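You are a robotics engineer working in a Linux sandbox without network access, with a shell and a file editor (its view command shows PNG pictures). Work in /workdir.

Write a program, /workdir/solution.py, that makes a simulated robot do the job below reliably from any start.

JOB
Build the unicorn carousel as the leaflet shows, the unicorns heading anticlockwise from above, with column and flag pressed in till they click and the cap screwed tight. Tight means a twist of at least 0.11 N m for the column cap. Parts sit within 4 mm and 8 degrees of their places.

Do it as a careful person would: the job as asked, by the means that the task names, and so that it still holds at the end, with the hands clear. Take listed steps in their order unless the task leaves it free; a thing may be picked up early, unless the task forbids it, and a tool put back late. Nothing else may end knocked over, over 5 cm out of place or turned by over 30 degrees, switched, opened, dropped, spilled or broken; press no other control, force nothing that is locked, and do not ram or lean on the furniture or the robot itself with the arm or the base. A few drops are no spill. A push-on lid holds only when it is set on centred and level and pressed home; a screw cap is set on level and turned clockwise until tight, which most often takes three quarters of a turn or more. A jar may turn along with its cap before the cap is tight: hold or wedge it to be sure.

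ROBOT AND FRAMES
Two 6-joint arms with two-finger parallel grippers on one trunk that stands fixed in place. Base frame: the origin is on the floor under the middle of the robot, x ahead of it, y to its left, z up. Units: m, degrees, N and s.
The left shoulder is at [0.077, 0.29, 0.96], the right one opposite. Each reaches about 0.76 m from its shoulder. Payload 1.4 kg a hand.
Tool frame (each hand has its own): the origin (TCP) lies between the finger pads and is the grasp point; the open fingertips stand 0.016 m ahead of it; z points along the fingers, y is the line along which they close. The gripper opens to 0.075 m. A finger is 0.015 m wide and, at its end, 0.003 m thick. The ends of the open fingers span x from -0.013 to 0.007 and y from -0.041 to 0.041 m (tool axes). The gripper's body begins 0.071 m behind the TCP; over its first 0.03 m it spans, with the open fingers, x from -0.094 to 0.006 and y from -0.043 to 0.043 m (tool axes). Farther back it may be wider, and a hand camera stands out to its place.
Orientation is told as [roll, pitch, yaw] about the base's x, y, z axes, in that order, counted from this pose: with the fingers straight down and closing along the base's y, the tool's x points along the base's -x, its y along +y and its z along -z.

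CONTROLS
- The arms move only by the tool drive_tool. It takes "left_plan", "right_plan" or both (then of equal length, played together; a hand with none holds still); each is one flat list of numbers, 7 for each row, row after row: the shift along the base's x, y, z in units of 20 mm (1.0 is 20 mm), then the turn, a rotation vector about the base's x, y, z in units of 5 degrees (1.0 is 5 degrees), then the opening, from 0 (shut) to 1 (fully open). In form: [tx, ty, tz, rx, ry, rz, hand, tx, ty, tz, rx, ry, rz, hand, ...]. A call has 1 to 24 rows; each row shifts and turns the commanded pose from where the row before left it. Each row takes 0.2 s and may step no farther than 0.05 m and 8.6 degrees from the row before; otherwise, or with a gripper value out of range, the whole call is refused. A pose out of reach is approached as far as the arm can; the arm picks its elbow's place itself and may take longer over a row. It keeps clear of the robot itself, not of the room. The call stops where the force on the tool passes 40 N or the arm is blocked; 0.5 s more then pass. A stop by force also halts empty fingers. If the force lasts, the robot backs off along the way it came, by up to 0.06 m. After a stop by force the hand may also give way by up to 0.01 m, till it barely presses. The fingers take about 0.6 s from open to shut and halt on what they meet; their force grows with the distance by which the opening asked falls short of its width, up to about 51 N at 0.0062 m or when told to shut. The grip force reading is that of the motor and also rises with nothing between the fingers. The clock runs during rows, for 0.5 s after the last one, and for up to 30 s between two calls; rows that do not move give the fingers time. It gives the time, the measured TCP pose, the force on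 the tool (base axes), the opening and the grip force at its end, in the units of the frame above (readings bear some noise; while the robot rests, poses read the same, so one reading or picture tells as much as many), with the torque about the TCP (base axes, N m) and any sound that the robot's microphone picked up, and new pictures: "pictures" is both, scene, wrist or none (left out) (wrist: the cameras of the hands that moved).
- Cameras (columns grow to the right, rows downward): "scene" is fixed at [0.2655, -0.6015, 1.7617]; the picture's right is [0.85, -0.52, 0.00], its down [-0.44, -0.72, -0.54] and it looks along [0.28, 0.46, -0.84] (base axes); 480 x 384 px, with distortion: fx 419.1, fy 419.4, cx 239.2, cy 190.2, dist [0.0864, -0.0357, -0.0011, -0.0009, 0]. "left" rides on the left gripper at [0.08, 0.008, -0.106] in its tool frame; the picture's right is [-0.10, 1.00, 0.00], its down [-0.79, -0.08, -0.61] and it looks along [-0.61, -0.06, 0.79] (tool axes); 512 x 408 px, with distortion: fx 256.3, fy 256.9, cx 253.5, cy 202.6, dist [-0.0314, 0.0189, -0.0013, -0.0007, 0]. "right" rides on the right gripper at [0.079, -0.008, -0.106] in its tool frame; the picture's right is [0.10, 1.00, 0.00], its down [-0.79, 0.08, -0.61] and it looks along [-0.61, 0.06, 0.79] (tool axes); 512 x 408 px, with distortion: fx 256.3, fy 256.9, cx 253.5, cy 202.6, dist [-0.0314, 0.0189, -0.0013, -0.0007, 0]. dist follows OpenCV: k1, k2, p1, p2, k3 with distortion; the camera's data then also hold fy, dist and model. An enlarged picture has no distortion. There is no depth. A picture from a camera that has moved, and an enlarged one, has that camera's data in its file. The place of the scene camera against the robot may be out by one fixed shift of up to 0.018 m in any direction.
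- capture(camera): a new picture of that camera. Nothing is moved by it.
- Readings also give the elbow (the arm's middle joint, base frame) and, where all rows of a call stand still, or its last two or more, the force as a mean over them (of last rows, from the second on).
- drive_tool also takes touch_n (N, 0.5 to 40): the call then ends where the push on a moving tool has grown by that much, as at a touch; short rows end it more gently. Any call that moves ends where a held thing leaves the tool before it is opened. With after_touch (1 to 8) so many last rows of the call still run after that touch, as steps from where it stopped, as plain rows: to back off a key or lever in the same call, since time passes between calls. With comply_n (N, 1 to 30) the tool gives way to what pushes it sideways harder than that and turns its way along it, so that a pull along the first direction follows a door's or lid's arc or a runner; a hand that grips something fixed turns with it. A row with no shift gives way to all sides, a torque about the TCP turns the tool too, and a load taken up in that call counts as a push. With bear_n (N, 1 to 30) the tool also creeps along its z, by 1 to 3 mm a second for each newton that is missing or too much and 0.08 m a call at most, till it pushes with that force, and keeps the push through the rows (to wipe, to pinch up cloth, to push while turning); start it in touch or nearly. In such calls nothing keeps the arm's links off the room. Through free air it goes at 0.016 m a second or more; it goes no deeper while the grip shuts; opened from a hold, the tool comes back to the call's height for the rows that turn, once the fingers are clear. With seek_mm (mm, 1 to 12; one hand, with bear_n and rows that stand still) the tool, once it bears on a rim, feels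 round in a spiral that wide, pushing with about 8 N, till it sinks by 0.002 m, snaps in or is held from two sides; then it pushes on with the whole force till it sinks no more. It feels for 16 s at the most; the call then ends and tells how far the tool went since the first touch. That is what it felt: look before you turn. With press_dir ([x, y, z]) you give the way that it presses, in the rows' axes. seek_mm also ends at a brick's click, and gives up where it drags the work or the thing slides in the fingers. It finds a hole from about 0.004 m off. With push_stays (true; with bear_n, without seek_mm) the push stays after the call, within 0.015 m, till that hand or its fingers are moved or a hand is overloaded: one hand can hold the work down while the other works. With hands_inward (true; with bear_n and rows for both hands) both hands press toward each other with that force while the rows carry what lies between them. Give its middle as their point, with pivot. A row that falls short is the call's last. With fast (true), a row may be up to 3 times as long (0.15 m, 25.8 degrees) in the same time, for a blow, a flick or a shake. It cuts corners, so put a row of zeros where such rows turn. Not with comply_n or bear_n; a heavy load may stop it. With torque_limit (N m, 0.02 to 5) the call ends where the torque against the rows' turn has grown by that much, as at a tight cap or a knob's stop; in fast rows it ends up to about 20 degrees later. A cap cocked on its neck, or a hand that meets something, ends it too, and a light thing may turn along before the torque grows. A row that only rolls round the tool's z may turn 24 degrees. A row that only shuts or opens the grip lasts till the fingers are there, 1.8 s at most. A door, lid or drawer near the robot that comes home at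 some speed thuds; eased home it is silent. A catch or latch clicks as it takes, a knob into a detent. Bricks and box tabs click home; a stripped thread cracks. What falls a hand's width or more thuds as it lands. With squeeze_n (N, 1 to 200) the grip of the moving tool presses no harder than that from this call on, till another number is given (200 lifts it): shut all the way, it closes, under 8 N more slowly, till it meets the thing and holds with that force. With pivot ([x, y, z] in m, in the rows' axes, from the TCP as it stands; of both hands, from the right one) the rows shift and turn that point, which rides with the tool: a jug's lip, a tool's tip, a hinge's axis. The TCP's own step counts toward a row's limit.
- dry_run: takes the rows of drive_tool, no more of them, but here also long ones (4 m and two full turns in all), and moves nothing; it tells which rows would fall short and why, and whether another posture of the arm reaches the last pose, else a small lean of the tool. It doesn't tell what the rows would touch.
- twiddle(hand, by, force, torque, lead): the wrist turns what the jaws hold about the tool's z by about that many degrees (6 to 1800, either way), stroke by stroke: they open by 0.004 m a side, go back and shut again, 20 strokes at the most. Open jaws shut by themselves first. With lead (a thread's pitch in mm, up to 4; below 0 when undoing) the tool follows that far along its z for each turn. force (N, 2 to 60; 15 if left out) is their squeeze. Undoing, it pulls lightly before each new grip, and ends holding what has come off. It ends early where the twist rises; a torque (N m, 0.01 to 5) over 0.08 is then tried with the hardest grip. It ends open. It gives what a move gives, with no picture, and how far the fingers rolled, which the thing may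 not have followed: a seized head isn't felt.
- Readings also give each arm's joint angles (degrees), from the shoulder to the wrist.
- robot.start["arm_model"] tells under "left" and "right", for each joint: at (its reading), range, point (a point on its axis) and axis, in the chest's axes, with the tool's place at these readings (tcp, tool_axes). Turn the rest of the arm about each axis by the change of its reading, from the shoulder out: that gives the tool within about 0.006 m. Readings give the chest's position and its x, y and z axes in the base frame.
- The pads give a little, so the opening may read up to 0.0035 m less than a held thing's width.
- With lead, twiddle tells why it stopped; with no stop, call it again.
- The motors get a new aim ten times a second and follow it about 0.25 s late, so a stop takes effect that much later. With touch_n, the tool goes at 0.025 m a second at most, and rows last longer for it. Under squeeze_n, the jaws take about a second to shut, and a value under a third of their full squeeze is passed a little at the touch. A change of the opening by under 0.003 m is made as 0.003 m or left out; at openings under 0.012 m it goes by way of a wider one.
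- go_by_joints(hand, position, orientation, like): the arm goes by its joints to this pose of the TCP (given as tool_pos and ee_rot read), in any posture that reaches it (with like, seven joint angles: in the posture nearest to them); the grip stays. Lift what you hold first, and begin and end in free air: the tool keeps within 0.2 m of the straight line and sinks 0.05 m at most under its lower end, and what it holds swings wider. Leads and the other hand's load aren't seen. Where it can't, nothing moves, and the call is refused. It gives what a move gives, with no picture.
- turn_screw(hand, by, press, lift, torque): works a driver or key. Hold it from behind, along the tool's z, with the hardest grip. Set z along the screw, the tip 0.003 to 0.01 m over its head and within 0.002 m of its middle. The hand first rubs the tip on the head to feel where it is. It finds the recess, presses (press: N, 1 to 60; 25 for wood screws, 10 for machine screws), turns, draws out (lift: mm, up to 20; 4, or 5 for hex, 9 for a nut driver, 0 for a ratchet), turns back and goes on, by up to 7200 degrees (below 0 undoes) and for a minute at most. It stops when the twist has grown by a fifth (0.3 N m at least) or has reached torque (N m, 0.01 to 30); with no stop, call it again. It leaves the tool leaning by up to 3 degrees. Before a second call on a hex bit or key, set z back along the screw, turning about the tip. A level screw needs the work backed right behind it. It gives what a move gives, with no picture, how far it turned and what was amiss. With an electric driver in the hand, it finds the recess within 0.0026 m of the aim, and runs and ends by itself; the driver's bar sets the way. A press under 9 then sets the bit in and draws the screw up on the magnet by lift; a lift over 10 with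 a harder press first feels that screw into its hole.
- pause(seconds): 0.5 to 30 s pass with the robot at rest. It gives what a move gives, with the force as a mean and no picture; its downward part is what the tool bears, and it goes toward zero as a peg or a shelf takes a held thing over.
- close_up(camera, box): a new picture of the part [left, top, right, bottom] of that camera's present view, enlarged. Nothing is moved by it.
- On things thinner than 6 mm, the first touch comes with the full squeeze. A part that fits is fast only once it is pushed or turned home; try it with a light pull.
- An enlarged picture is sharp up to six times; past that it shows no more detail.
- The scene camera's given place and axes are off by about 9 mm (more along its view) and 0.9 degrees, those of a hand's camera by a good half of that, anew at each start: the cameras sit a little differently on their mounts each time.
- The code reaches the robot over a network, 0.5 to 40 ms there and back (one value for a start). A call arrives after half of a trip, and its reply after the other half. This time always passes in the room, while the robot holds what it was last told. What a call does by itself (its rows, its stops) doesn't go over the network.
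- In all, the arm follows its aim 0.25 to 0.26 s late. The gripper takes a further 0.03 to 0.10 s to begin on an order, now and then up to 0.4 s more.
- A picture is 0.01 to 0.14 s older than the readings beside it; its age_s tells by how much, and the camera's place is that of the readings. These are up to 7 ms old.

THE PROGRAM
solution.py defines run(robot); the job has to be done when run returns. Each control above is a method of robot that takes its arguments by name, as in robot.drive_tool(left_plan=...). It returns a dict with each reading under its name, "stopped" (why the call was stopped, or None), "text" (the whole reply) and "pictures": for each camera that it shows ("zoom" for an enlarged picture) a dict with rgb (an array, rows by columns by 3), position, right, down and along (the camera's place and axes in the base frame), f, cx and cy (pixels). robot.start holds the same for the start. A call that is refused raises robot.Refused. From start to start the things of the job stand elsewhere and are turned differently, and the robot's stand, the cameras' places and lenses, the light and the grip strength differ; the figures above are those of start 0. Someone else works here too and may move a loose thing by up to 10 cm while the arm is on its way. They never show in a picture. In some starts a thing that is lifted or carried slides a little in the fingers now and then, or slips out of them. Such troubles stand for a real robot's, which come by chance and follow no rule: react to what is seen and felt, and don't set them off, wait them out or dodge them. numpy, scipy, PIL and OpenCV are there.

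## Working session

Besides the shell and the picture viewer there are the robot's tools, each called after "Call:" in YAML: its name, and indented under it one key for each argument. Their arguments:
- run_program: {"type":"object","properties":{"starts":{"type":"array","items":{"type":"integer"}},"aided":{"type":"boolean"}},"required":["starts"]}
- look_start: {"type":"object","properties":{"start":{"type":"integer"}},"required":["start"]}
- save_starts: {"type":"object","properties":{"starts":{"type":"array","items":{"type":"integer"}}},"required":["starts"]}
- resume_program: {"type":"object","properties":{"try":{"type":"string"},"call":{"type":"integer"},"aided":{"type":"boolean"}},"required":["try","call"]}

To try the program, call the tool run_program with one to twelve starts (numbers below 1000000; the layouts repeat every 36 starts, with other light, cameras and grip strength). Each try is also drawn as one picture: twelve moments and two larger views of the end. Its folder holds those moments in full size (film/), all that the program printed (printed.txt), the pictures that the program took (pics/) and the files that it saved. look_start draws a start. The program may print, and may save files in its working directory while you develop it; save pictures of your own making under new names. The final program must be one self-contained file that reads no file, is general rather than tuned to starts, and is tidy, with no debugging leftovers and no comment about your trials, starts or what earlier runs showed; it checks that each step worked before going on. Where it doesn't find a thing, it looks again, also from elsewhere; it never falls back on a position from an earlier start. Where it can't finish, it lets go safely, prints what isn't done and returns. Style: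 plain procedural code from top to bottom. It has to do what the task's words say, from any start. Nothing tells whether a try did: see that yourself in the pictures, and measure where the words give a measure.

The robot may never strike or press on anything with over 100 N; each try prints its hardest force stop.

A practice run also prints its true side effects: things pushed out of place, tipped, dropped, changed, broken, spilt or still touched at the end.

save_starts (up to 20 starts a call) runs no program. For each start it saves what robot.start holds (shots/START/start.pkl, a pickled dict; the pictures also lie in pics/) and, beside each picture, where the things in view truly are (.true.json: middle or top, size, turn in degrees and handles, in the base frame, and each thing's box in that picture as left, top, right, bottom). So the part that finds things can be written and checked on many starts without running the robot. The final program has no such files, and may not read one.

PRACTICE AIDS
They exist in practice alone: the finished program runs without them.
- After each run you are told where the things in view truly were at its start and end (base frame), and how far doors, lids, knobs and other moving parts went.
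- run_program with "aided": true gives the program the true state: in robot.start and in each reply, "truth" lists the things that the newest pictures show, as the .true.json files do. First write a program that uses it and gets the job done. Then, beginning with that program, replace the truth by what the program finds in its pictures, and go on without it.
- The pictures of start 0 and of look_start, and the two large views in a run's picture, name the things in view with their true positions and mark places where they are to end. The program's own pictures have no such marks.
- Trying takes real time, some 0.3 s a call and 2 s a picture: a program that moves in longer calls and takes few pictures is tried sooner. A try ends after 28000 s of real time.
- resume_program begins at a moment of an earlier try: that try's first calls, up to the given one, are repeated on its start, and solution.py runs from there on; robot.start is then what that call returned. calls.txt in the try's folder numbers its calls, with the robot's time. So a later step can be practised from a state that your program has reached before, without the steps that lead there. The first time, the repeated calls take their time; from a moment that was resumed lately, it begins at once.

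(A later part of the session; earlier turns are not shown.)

```bash
cd /workdir; cat > dev/stages.py <<'E'
import sys,re,glob,collections
import numpy as np
S=collections.defaultdict(list)
for r in sys.argv[1:]:
  for d in sorted(glob.glob(f'/workdir/runs/{r}*')):
    kind=None;seq=''
    def flush():
        if kind and seq: S[kind].append(d.split('start')[-1]+':'+seq)
    last=''
    for l in open(d+'/log.txt'):
        w=l.split('] ',1)[-1]
        if w.startswith('PUT'): flush();kind=w[4:].split(' real')[0].split()[-1];seq=''
        elif w.startswith('plunge'): last='p'
        elif w.startswith('lower'): last='L'
        elif w.startswith('aim 0') and seq: seq+='|'
        elif w.startswith('MISHAP'): seq+='!'
        elif w.startswith('engage'):
            o=np.array(re.findall(r'-?\d+\.\d*',w)[:3],float);seq+=f'{last}{np.hypot(*o[:2]):.1f}/{-o[2]:.1f} '
    flush()
for k,v in S.items():
    print(k)
    for s in v: print('   ',s[:200])
E
python3 dev/stages.py 063
```

```text
disc
    1:p0.4/0.0 p0.5/0.2 |p1.9/0.8 p1.4/1.4 L0.2/8.0 
    2:p0.8/-2.9 p0.5/-0.2 |p0.4/-3.0 p0.5/-1.3 |p0.9/1.0 p1.0/1.5 L0.7/6.5 
    5:p0.9/1.7 p0.1/4.2 
    6:p0.7/1.9 p0.4/2.3 L0.6/5.6 
deck
    1:p1.1/1.8 p1.0/1.9 L0.8/2.1 |p1.1/1.7 p0.9/1.9 L2.2/0.6 |p0.7/2.1 p0.6/2.2 L2.2/0.6 |p1.2/1.6 p0.7/2.1 L2.6/0.2 !|p0.8/2.0 p0.7/2.1 L2.5/0.6 |p1.9/0.9 p1.8/1.0 L0.0/7.3 
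    2:p1.5/1.4 p1.4/1.5 L0.6/2.6 |p1.7/1.1 p1.6/1.3 !!!!!!!!!
    5:p1.6/1.4 p0.9/2.1 L2.5/8.1 
    6:p1.3/1.7 p0.3/4.3 
column
    1:p0.9/2.3 p1.2/6.8 
    5:p0.9/1.0 p1.1/1.5 L1.0/1.9 |p0.8/-0.2 p0.7/-0.0 |p2.1/5.6 
    6:p1.5/2.9 
pole
    1:p1.5/-0.1 p1.1/0.3 |p0.2/1.7 p0.4/4.3 
    1:p1.4/0.9 p1.3/0.9 L1.8/0.8 |p1.1/1.4 p1.0/1.5 L3.8/1.5 |p1.5/1.7 p1.4/1.6 L3.7/1.4 |p1.4/1.6 p1.4/1.6 L2.1/1.4 !|p0.3/0.8 p0.2/0.5 |p0.4/3.5 
    1:p1.4/0.9 p1.6/1.4 L1.9/1.6 |p0.5/1.0 p0.6/1.3 L3.5/1.3 |p2.1/1.6 p2.1/1.6 L0.9/1.4 |p2.7/1.6 !|p1.3/0.1 p0.6/0.8 |p0.6/1.0 p0.2/4.5 
    1:p0.6/0.2 p0.4/1.7 L3.4/1.8 |p0.8/-1.8 p0.7/0.5 |p0.2/-2.4 p0.6/-1.6 |p1.5/1.9 p1.5/2.0 L3.0/1.8 !|p0.7/0.5 p0.6/3.0 
    5:p0.9/0.3 p0.5/1.0 L0.5/6.0 
    5:p1.9/-0.3 p1.9/0.1 |p0.1/2.4 p0.2/4.5 
    5:p0.7/1.0 p0.4/2.1 L0.4/8.0 
    5:p0.4/1.6 p0.5/1.7 L1.2/1.7 |p0.4/2.4 p0.4/2.5 L0.4/2.8 !|p1.9/-0.0 p1.9/0.1 |p0.1/1.6 p0.0/2.2 L0.1/7.0 
    6:p0.7/0.6 p0.6/3.5 
    6:p0.7/2.4 p0.6/2.6 L0.0/7.6 !
    6:p0.6/0.8 p0.4/1.0 L0.3/3.6 
    6:p2.9/-3.7 !|p1.3/-0.8 p1.6/-0.6 |p2.7/0.0 |p3.2/0.1 |p0.4/1.4 p0.8/1.7 L0.6/10.6 
straw
    1:p0.3/-2.0 p0.5/1.4 L1.0/7.6 
    1:p0.3/4.7 
    1:p0.1/4.7 
    1:p0.5/0.5 p0.4/1.9 L0.8/13.0 
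    5:p0.4/2.8 
    5:p1.1/6.1 
    5:p0.5/2.6 p0.3/5.3 
    5:p0.7/3.0 
    6:p0.5/6.5 
    6:p0.4/3.8 
    6:p1.0/0.5 p0.5/2.9 
    6:p1.0/5.8 
unicorn
    1:p0.3/0.6 p0.3/0.9 L3.0/0.8 |p0.8/-0.2 p0.9/1.5 L0.1/8.6 
    1:p1.5/4.6 
    1:p1.0/1.5 p1.4/7.2 
    1:p0.3/1.7 p0.2/3.6 
    5:p1.1/1.5 p1.4/3.8 
    5:p0.7/6.2 
    5:p0.8/2.4 p0.7/4.1 
    5:p0.5/3.7 
    6:!|p2.9/0.8 |p6.3/-2.6 |p5.7/-2.7 |!|p0.8/1.0 p0.4/1.4 L2.2/2.3 |p2.1/1.1 p2.0/1.3 L2.5/1.6 |p1.8/1.5 p1.9/1.6 L2.1/1.7 |!|p0.9/0.3 p1.9/2.2 L2.2/2.1 |p1.7/1.8 p1.8/2.4 L2.2/2.4 |p3.4/1.4 |p2.1/1.8 p
canopy
    1:!|
cap
    1:p1.4/-0.1 p0.1/3.8 
    5:p0.1/0.4 p0.2/3.7 
crown
    1:p0.3/4.9 
    5:p0.8/6.1 
flag
    1:p0.4/4.3 
    5:p0.8/1.8 p0.3/2.3 L0.3/7.3 
```

```bash
cd /workdir; ./lg 063_start2 'settled|gap' 130 276 300 | head -30; cat src/85_turning.py | head -120
```

```text
[277|564]   axle 0.77 0.87 [ 63 156] base [-0.4 -0.1 -1.9][ 0.04 -0.23 -0.  ] cam [ 1.   0.4 -0.8][0.27 0.06 0.22]
[277|564] look deck [0.84 0.93] [363 324] [-0.  0.  0.][ 0.03 -0.01 -0.01]
[277|564] engage [-1.21 -0.97 -1.33]
[278|566] lower 0.0 2.1 [0.8 0.2 2.1][ 0.21  0.35 -0.07] [ 0.6   0.8   1.   -0.01  0.15 -0.01]
[280|566]   axle 0.18 0.35 [40 86] base [ 1.8 -1.4  5.1][0.02 0.29 0.  ] cam [ 2.1 -0.6 -1.6][ 0.11 -0.09  0.27]
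[280|566]   axle 0.05 0.29 [50 68] base [ 4.7 -7.2  2.2][-0.01  0.25  0.  ] cam [ 1.4 -0.   0. ][ 0.13 -0.36  0.23]
[280|566]   axle 0.05 0.32 [47 84] base [ 4.7 -4.9  1.1][ 0.15 -0.02 -0.  ] cam [ 0.9  0.5 -0.8][-0.02  0.1   0.21]
[280|566]   axle 0.10 0.31 [48 80] base [ 6.1 -6.   1.3][ 0.16 -0.02  0.  ] cam [ 1.4  0.2 -0.5][-0.14  0.03  0.26]
[280|566]   axle 0.07 0.39 [45 95] base [ 2.6 -4.4  1.2][-0.1  0.1 -0. ] cam [ 0.8  0.6 -0.9][ 0.39 -0.11  0.21]
[280|566] MISHAP the carousel is not as it was
[288|582]   axle 0.23 0.26 [180 218] base [-2.1 -1.7 -3.6][ 0.08 -0.12 -0.  ] cam [ 0.1  0.8 -0.3][0.21 0.02 0.18]
[288|582]   axle 0.23 0.26 [184 220] base [-4.4 -3.1 -1.3][ 0.04 -0.07 -0.  ] cam [ 0.3  0.1 -0.8][0.09 0.1  0.04]
[288|582]   axle 0.10 0.21 [183 219] base [5.4 7.4 1.9][-0.12 -0.02  0.  ] cam [-0.2 -0.7 -0.6][-0.04  0.25 -0.16]
[288|582]   axle 0.09 0.23 [182 215] base [22.3 12.9  3.2][-0.05 -0.06  0.  ] cam [1.4 0.5 0.8][ 0.09 -0.45  0.19]
[288|582]   axle 0.14 0.23 [183 217] base [23.9 13.1  2.5][-0.03 -0.12  0.  ] cam [1.4 0.5 1. ][ 0.1  -0.49  0.21]
[288|582] carousel moved [-120.  120.    0.]
[288|582]   axle 0.06 0.00 [52  0] base [-0.3 -0.4 -1.1][-0.03  0.02 -0.  ] cam [0. 0. 0.][ 0. -0. -0.]
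[288|582]   axle 0.11 0.00 [54  0] base [-2.1 -2.6 -1.8][-0.04  0.02 -0.  ] cam [0. 0. 0.][ 0. -0. -0.]
[288|582]   axle 0.09 0.00 [54  0] base [-3.4 -3.1 -1. ][-0.02  0.01  0.  ] cam [0. 0. 0.][ 0. -0. -0.]
[288|582]   axle 0.11 0.00 [53  0] base [-3.9 -3.3 -0.6][-0.01  0.01 -0.  ] cam [0. 0. 0.][ 0. -0. -0.]
[288|582]   axle 0.16 0.00 [54  0] base [-3.8 -3.7 -0.4][-0.01  0.01 -0.  ] cam [0. 0. 0.][ 0. -0. -0.]
[288|582] MISHAP the carousel is not as it was
[293|596]   axle 0.17 0.19 [206 162] base [ 0.3  0.1 -0. ][-0.01  0.01 -0.  ] cam [-0.6 -0.8  0.6][-0.33  0.2  -0.05]
[293|596]   axle 0.08 0.18 [205 159] base [ 0.6  2.7 -0.3][-0.04 -0.01 -0.  ] cam [-0.5 -0.3  0.3][-0.13  0.16 -0.06]
[293|596]   axle 0.13 0.13 [208 170] base [  0.8 -17.6   1.9][ 0.04 -0.01 -0.  ] cam [ 0.7 -0.3  0.1][-0.12 -0.17  0.15]
[293|596]   axle 0.16 0.13 [209 171] base [  1.1 -20.6   0.9][ 0.05  0.02 -0.  ] cam [ 0.5 -0.8  0.4][-0.3  -0.09  0.15]
[293|596]   axle 0.14 0.12 [210 170] base [ -5.1 -23.1   0.3][ 0.02 -0.01 -0.  ] cam [ 0.6 -1.1  0.6][-0.41 -0.1   0.2 ]
[293|596] carousel moved [-120.  104.    0.]
[293|596]   axle 0.00 0.13 [0 5] base [-0.   0.1 -0. ][ 0.  0. -0.] cam [ 0.1 -0.2  0.1][-0.08 -0.01  0.05]
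[293|596]   axle 0.00 0.05 [ 0 12] base [ 0.1 -0.2  0. ][ 0.  0. -0.] cam [-0.1  0.2 -0.1][ 0.07  0.02 -0.04]
# ------------------------------------------------------------------------ turning about the axis

STEP = 5 * DEG
LEAD = 3.2 * MM / (2 * np.pi)                 # the cap's way down for each radian
TWIST, ENOUGH = 0.165, 0.14                   # N m aimed at and accepted; 0.11 is asked
FELT = 0.05                                   # N m that stand out from the readings' noise


def arcs(arm, point, opening, obstacles, wanted):
    """The best run of tool poses, STEP apart and anticlockwise, in which the fingertips grip an
    upright axis at a point; gives its cost, too."""
    headings = bearing(point - arm["root"][:3, 3]) + np.arange(-30, 31) * STEP
    best = (np.inf, None)
    for tilt in np.arange(0, 71, 10) * DEG:
        tools = (shift(*point) @ hand_pose(headings, np.full(len(headings), tilt))
                 @ shift(-3 * MM, 0, -7 * MM))
        joints = solve_joints(arm["root"], tools)
        costs = awkwardness(joints)
        good = np.isfinite(costs)
        costs[good] += crowding(arm, joints[good], opening, obstacles)
        for length in range(3, min(int(abs(wanted) / STEP) + 2, 37)):
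            runs = np.lib.stride_tricks.sliding_window_view(costs, length + 1).max(1)
            cost = runs.min() + 0.6 * np.ceil(abs(wanted) / STEP / length - 0.01)
            if cost < best[0]:
                best = (cost, tools[runs.argmin():][:length + 1])
    return best


def stroke(arm, tools):
    """Turn what stands between the jaws along a run of tool poses; gives by how much."""
    set_jaws(arm, 0)
    if not 0.02 < arm["width"] < 0.03:
        raise Trouble("the hand is not holding the column's neck")
    start = tool_now(arm)
    follow(arm, solve_joints(arm["root"], tools[1:]), 0.011, learn=False)
    angle = difference(tool_now(arm), start)[5]
    say("stroke", arm["side"], dg(angle), mm(arm["width"]), md(difference(tool_now(arm), tools[-1])))  #D
    return angle


def spin_deck(angle):
    """Turn the deck, with all that is on it, by the column's neck."""
    column = things_of("column")[0]
    neck, opening = carry(column["pose"], 146 * MM * UP), 0.042
    arm, (_, tools) = min([(arm, arcs(arm, neck, opening, WORLD["things"], angle)) for arm in WORLD["arms"]],
                          key=lambda pair: pair[1][0])
    if tools is None:
        raise Trouble("the deck cannot be turned")
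    tools = tools[::int(np.sign(angle))]
    park(other(arm))
    approach(arm, tools[0], opening, 8)
    glide(arm, tools[0])
    while True:
        run = tools[:round(abs(angle) / STEP) + 1]
        settle(arm, run[0], np.zeros(3), ROUGH, 2)
        turned = stroke(arm, run)
        spin_model(turned)
        angle -= turned
        set_jaws(arm, opening)
        if abs(angle) < 2 * STEP:
            break
        follow(arm, solve_joints(arm["root"], run[::-1][1:]), 0.02)
    draw_back(arm, WORLD["things"])


def rim_grips(arm):
    """Tool poses in which the fingertips pinch the deck's rim from above and below; best first."""
    around, skew, dip = RANDOM.uniform((0, -25, 10), (360, 25, 25), (4000, 3)).T * DEG
    tools = (things_of("deck")[0]["pose"] @ turn(Z, around) @ shift(75 * MM, 0, 7.5 * MM)
             @ turn(Z, np.pi + skew) @ turn(Y, np.pi / 2 + dip)
             @ turn(Z, RANDOM.choice([-90, 90], len(dip)) * DEG)
             @ shift(-1.5 * MM, 0, (7.5 * np.sin(dip) - 9) * MM))
    joints = solve_joints(arm["root"], tools)
    costs = awkwardness(joints) + 2 * dip + abs(skew)
    good = cheapest(costs, 600)
    costs = costs[good] + crowding(arm, joints[good], 0.028, WORLD["things"])
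    return [(costs[i], tools[good[i]]) for i in cheapest(costs, 12)]


def plan_screwing(point):
    """The arm that is to turn the cap, its strokes, and the pose in which the other one holds."""
    best = (np.inf, None, None, None)
    for holder in WORLD["arms"]:
        for cost, tool in rim_grips(holder):
            busy = arm_things(holder, solve_joints(holder["root"], tool))
            more, tools = arcs(other(holder), point, 0.044, WORLD["things"] + [
                {**one, "kind": "arm"} for one in busy], 2 * np.pi)
            if way_out(holder, tool, 0.028, WORLD["things"]) is not None:
                best = min(best, (cost + more, other(holder), tools, tool), key=lambda plan: plan[0])
    if best[1] is None:
        raise Trouble("the cap cannot be reached for screwing")
    say("screwing", best[1]["side"], f"{best[0]:.1f}", len(best[2]), dg(np.arccos(-best[2][0, 2, 2])))  #D
    return best[1:]


def moment_about(arm, point, count):
    """The mean of some readings of the moment about the upright through a point of the tool."""
    wrenches = [arm["wrench"]]
    for _ in range(count - 1):
        take_readings(WORLD["robot"].pause(seconds=0.5))
        _DBG["calls"] += 1  #D
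        wrenches.append(arm["wrench"])
    wrench = np.mean(wrenches, 0)
    return wrench[5] - np.cross(tool_now(arm)[:3, :3] @ point, wrench[:3])[2]


def sight(arm, part, neighbour):
    """Fit two parts of the carousel in this hand's picture alone, so in its arm's own frame."""
    pictures, relative = [snap(arm, middle_of(part), 0.09)], inv(part["pose"]) @ neighbour["pose"]
    looked(pictures, arm, part, neighbour, 0)  #D
    beliefs = [near(part, 3, 0.7), near(neighbour, (0.5, 0.5, 1.5), 0.7, relative, part)]
    fit(pictures, [([part], 8 * MM)], beliefs)
    fit(pictures, [([part, neighbour], 0)], beliefs)
    say("sight", arm["side"], f"{share_of([part]):.2f} {share_of([neighbour]):.2f}", part["points"], neighbour["points"], md(difference(part["pose"], beliefs[0][2])), mm((inv(neighbour["pose"]) @ part["pose"])[:3, 3]))  #D
    if share_of([part]) < 0.45:
        raise Trouble(f"the {part['kind']} is not where it was")


def pinch_rim(arm, hold):
    """Pinch the deck's rim, anew if it has crept away; hold is counted from the deck's middle."""
```

```bash
cd /workdir; grep -n "FINGER" -B1 -A8 src/50_room.py | head -60; cat dev/ed.py; sed -n 1,60p src/20_arm.py
```

```text
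3-FAR = 0.04
4:FINGER = joined(*[balls((front, half, z), (back, half, z), radius) for z, front, back, half, radius
5-                  in [(13.5, 4.5, -4.5, 1.5, 2.5), (8, 4, -10, 2, 3), (1, 3, -17, 2.5, 4),
6-                      (-8, 2, -26, 3.5, 5), (-19, 1, -37, 5.5, 6.5), (-31, -1, -49, 8, 9),
7-                      (-45, -3, -64, 10, 11), (-60, -4, -84, 12, 13)]],
8-                balls((3, 9, -26), (3, 22, -63), 5.5))["balls"]
9-PALM = joined(balls((-4, -28, -76), (-4, 28, -76), 11),
10-              *[balls((-2, y, -76), (-86, y, -76), 9) for y in (-36, 36)],
11-              *[balls((-14, y, -86), (-76, y, -84), 17) for y in (-28, 0, 28)],
12-              balls((-44, 0, -110), (-44, 0, -180), 31), balls((-5, 0, -113), (60, 0, -115), 10),
13-              balls((87, 0, -115), (87, 0, -115), 24))["balls"]
14:IN_VIEW = 2 * len(FINGER) + 33
15-LINK_BALLS = [(3, joined(balls((0, 0, 0), (0, 0, 0), 42), balls((-70, 0, 74), (-50, 0, 74), 38))),
16-              (2, joined(balls((-60, 0, 60), (-60, 0, 220), 38))),
17-              (1, joined(balls((0, 0, 110), (0, 0, 264), 48)))]
18-ARM_SOLIDS = [(6, joined(box((-96, -62, -98), (8, 62, -30)), box((-50, -48, -30), (8, 48, 17)),
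19-                         rod(31, -200, -95, (-44, 0)), box((-20, -8, -122), (70, 8, -106)),
20-                         rod(24, -135, -95, (87, 0)))),
21-              (3, joined(box((-100, -35, -38), (38, 35, 108)))),
22-              (2, joined(box((-95, -36, -40), (30, 36, 80)), rod(36, 60, 245, (-60, 0)))),
--
27-    """Spheres (x, y, z, radius) that fill the hand; the camera's come last."""
28:    sides = np.repeat([1, -1, 0], [len(FINGER), len(FINGER), len(PALM)])[:, None] * [0, 0.5, 0, 0]
29:    return np.r_[FINGER, FINGER * [1, -1, 1, 1], PALM] + np.multiply.outer(opening, sides)
30-
31-
32-def arm_balls(arm, joints, opening):
33-    frames = link_frames(arm["root"], joints)
34-    groups = [(6, hand_balls(opening))] + [(link, shape["balls"]) for link, shape in LINK_BALLS]
35-    return np.concatenate([moved_balls(frames[..., link, :, :], rows) for link, rows in groups], -2)
36-
37-
import re
def sub(path, old, new, count=1):
    s=open(path).read()
    assert old in s, (path, old[:60])
    open(path,'w').write(s.replace(old,new,count))
def func(path, name, new):
    """replace a whole top-level function"""
    s=open(path).read()
    m=re.search(r'^def '+name+r'\(.*?(?=^\S|\Z)', s[:], re.S|re.M) 
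    i=s.index('def '+name+'(') if s.startswith('def '+name+'(') else s.index('\ndef '+name+'(')+1
    m=re.search(r'\n\n\n(?=\S)', s[i:])
    j=i+m.start() if m else len(s.rstrip('\n'))
    if new.strip(): s=s[:i]+new.strip('\n')+s[j:]
    else: s=s[:i].rstrip('\n')+s[j:]
    open(path,'w').write(s)
# ------------------------------------------------------------------------------------ arm model

JOINT_AXES = (Z, Y, Y, Y, X, Z)
JOINT_STEPS = [shift(*step) for step in [
    (0, 0, 0), (0.02, 0, 0), (0, 0, 0.264), (-0.06, 0, 0.245), (0, 0, 0.074), (0, 0, 0)]]
TOOL_STEP = np.array([0.044, 0.0, 0.1663])
LOWEST = np.array([-143, -80, 26, -83, -83, -113]) * DEG
HIGHEST = np.array([143, 112, 165, 83, 83, 113]) * DEG
RESERVE = 4.6 * DEG                                                 # left beyond these ranges
LINK_MASSES = [(1, 1.4, (0, 0, 0.13)), (2, 1.0, (-0.05, 0, 0.12)), (3, 0.45, (0, 0, 0.05)),
               (4, 0.35, (0, 0, 0.02)), (5, 0.65, (0, 0, 0.07))]
STIFFNESS = np.array([80, 80, 80, 20, 10, 10])                      # N m per radian
FRICTION = np.array([0.35, 1.1, 0.7, 0.75, 0.5, 0.55]) * DEG        # lag behind the command
SCATTER = np.array([0.1, 0.18, 0.16, 0.15, 0.16, 0.15]) * DEG       # of where a joint stops
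SAG = np.array([0, 0.05, 0, 0.35, 0.9, 0]) * DEG                    # per N m, unseen by the motors
PLAY = np.array([0.16, 0.05, 0.03, 0.04, 0.08, 0.07]) * DEG
JAW = 0.075


def link_frames(root, joints):
    """The frames of the six links and of the tool."""
    frames = [root]
    for i, axis in enumerate(JOINT_AXES):
        frames.append(frames[-1] @ JOINT_STEPS[i] @ turn(axis, joints[..., i]))
    return np.stack(frames[1:] + [frames[-1] @ shift(*TOOL_STEP)], -3)


def tool_pose(root, joints):
    return link_frames(root, joints)[..., 6, :, :]


def solve_joints(root, tool):
    """Joint angles for tool poses; NaN where they are out of reach."""
    wrist = inv(root) @ tool @ shift(*-TOOL_STEP)
    swing = bearing(wrist[..., :3, 3])
    flat = turn(Z, -swing) @ wrist
    pitch = wrapped(np.arctan2(flat[..., 0, 2], flat[..., 2, 2]) - np.pi / 2) + np.pi / 2
    out = flat[..., 0, 3] - 0.02 - 0.074 * np.sin(pitch)
    high = flat[..., 2, 3] - 0.074 * np.cos(pitch)
    upper, fore = 0.264, np.hypot(0.06, 0.245)
    cosine = (out ** 2 + high ** 2 - upper ** 2 - fore ** 2) / (2 * upper * fore)
    bend = np.arccos(np.where(abs(cosine) <= 1, cosine, np.nan))
    shoulder = np.arctan2(out, high) - np.arctan2(fore * np.sin(bend), upper + fore * cosine)
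    elbow = bend + np.arctan2(0.06, 0.245)
    return np.stack([swing, shoulder, elbow, pitch - shoulder - elbow,
                     np.arcsin(np.clip(-flat[..., 1, 2], -1, 1)),
                     np.arctan2(flat[..., 1, 0], flat[..., 1, 1])], -1)


def leeway(joints):
    """How far the joints are from the ends of their ranges; negative if out of reach."""
    return np.nan_to_num(np.minimum(joints - LOWEST, HIGHEST - joints), nan=-1).min(-1)


def jacobian(frames, point):
    """How a point that rides on the tool shifts and turns with each joint."""
    axes = np.stack([frames[..., i, :3, axis] for i, axis in enumerate(JOINT_AXES)], -2)
    shifts = np.cross(axes, point[..., None, :] - frames[..., :6, :3, 3])
    return np.swapaxes(np.concatenate([shifts, axes], -1), -1, -2)
```

```bash
cd /workdir; grep -n "settle(\|ROUGH" src/*.py | cut -c1-170; sed -n 120,246p src/85_turning.py; grep -n "def inv\|^inv\|import" src/10_poses.py
```

```text
src/30_motion.py:139:def settle(arm, goal, point, tolerance, tries=8):
src/80_handling.py:3:ROUGH = np.r_[[1.2 * MM] * 3, [2 * DEG] * 3]
src/80_handling.py:39:    settle(arm, tool, np.zeros(3), ROUGH, 2)
src/80_handling.py:89:    settle(arm, start, 14 * MM * UP, ROUGH, 2)
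src/80_handling.py:398:        settle(arm, goal, point, tolerance, 5)
src/80_handling.py:484:        settle(arm, target_for(job, thing, height + offset[2]) @ inv(arm["grip"]),
src/85_turning.py:55:        settle(arm, run[0], np.zeros(3), ROUGH, 2)
src/85_turning.py:131:        settle(arm, tool, 12 * MM * UP, np.r_[MM, MM, 0.6 * MM, [2 * DEG] * 3], 4)
src/85_turning.py:193:        settle(arm, tools[best], np.zeros(3), ROUGH, 2)
src/85_turning.py:224:        settle(arm, run[0], np.zeros(3), ROUGH, 2)
    """Pinch the deck's rim, anew if it has crept away; hold is counted from the deck's middle."""
    base, deck = carousel()[0], things_of("deck")[0]
    sight(arm, deck, base)
    tool = shift(*deck["pose"][:3, 3]) @ hold
    base["pose"] = base["home"] = shift(*base["pose"][:2, 3], TABLE)
    ride()
    error = difference(tool @ shift(z=12 * MM), tool_now(arm) @ shift(z=12 * MM))
    say("pinch", md(error), mm(arm["width"]))  #D
    if arm["opening"] or norm(error[:2]) > 2.5 * MM:
        set_jaws(arm, 0.028)
        glide(arm, tool)
        settle(arm, tool, 12 * MM * UP, np.r_[MM, MM, 0.6 * MM, [2 * DEG] * 3], 4)
        set_jaws(arm, 0)
    if not 0.01 < arm["width"] < 0.02:
        raise Trouble("the hand is not holding the deck's rim")


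def find_cap(arm):
    """Where this hand is to take the cap; also notes how far down that has been screwed."""
    canopy, cap = things_of("canopy")[0], things_of("cap")[0]
    sight(arm, cap, canopy)
    point = carry(cap["pose"], 9.5 * MM * UP)
    height = carry(canopy["seat"] @ inv(canopy["pose"]), cap["pose"][:3, 3])[2]
    cap["seat"][2, 3] = np.clip(height, 149 * MM, 156 * MM)
    ride()
    say("cap at", mm(height))  #D
    return point


def screw_stroke(arm, tools, point, force, idle=(), wary=False):
    """Turn along a run of tool poses, pressing on a point, till the twist has come up or stays high.

    Gives rows of the step's number, the moment read and the twist. The joints' friction shows in
    the moments, so what such rows of idle strokes tell is taken off. It turns three steps at a
    time while no twist is felt.
    """
    path = solve_joints(arm["root"], shift(z=-np.arange(len(tools)) * STEP * LEAD) @ tools)
    ways, axis = ways_along(path), carry(inv(tools[0]), point)
    step, readings, strain = 0, [], [0.0] if wary else []
    while step < len(ways) and len(strain) < 8 and sum(strain[-1:]) < TWIST:
        rows = []
        for k in range(step, min(step + (1 if strain else 3), len(ways))):
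            give = give_for(arm, path[k + 1], axis, -force * min(k / 2 + 0.5, 1) * UP,
                            -sum(strain[-1:]) * UP)
            rows += [command_for(arm, joints, ways[k]) + give
                     for joints in (path[k:k + 2].mean(0), path[k + 1])]
        drive(arm, rows)
        step, friction = k + 1, np.inf
        if idle:
            steps, moments, _ = np.transpose(idle)
            friction = np.average(moments, weights=np.exp(-((steps - step) / 3) ** 2))
        doubtful = strain or moment_about(arm, axis, 1) - friction > FELT
        moment = moment_about(arm, axis, 5 if doubtful else 1 if idle else 3)
        readings.append((step, moment, moment - friction))
        strain = strain + [moment - friction] if moment - friction > FELT else []
    drive(arm, [command_for(arm, path[step], np.zeros(6)) + give * part for part in (0.6, 0.3, 0)])
    say("twists", *[f"{k}:{1000 * (t if idle else m):.0f}" for k, m, t in readings], mm(arm["width"]))  #D
    return readings


def shut_on_cap(arm):
    set_jaws(arm, 0)
    if abs(arm["width"] / MM - HOLDS["cap"][0]) > 4:
        raise Trouble("the hand is not holding the cap properly")


def click_again(arm, tools):
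    """Press the column, which has popped out of its catch, back in by the cap."""
    joints = solve_joints(arm["root"], tools)
    give = give_for(arm, joints, np.zeros(3), -20 * UP)
    best = np.argmin(norm(give, axis=1) / (10 * DEG) + awkwardness(joints + 0.7 * give))
    follow(arm, joints[:best + 1], 0.025)
    for force in FITS["column"].forces:
        settle(arm, tools[best], np.zeros(3), ROUGH, 2)
        shut_on_cap(arm)
        press(arm, 7 * MM * UP, force)
        set_jaws(arm, 0.044)
        if WORLD["clicked"]:
            return follow(arm, joints[best::-1], 0.025)
    raise Trouble("the column does not click in again")


def screw_cap():
    """Hold the deck by its rim and turn the cap till it takes enough twist."""
    deck, cap = things_of("deck")[0], things_of("cap")[0]
    planned = carry(cap["pose"], 6 * MM * UP)
    arm, tools, hold = plan_screwing(planned)
    holder, tools = other(arm), shift(*-planned) @ tools[::-1]
    park(arm)
    approach(holder, hold, 0.028, 7)
    hold = shift(*-deck["pose"][:3, 3]) @ hold
    pinch_rim(holder, hold)
    above = shift(*carry(cap["pose"], 12 * MM * UP)) @ tools[0]
    approach(arm, above, 0.044, 30)
    glide(arm, above)
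    idle, force, turned, twist = [], 3.5, 0, 0
    while force < 7 and turned < 1200 * DEG:
        point = find_cap(arm)
        run = shift(*point) @ tools
        if not WORLD["clicked"]:
            set_jaws(holder, 0.028)
            click_again(arm, run)
            pinch_rim(holder, hold)
            continue
        settle(arm, run[0], np.zeros(3), ROUGH, 2)
        if not idle:
            idle = screw_stroke(arm, run, point, 0)
            follow(arm, solve_joints(arm["root"], run[::-1]), 0.025)
            continue
        shut_on_cap(arm)
        readings = screw_stroke(arm, run, point, force, idle, twist > FELT)
        set_jaws(arm, 0.044)
        steps, _, twist = readings[-1]
        turned += steps * STEP
        cap["seat"][2, 3] -= steps * STEP * LEAD
        if twist > ENOUGH and WORLD["clicked"]:
            break
        force += 1.5 * (steps < len(run) - 1)
        idle += readings if twist < FELT else []
        follow(arm, solve_joints(arm["root"], run[steps::-1]), 0.025)
        pinch_rim(holder, hold)
    ride()
    let_go(arm, cap)
    set_jaws(holder, 0.028)
    draw_back(holder, WORLD["things"])
    if twist < ENOUGH or cap["seat"][2, 3] > 153 * MM or not WORLD["clicked"]:
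        raise Trouble("the cap does not get tight")
8:import itertools
9:import re
10:from collections import namedtuple
12:import cv2
13:import numpy as np
14:from numpy.linalg import inv, norm
15:from scipy.optimize import least_squares
16:from scipy.spatial.transform import Rotation
```

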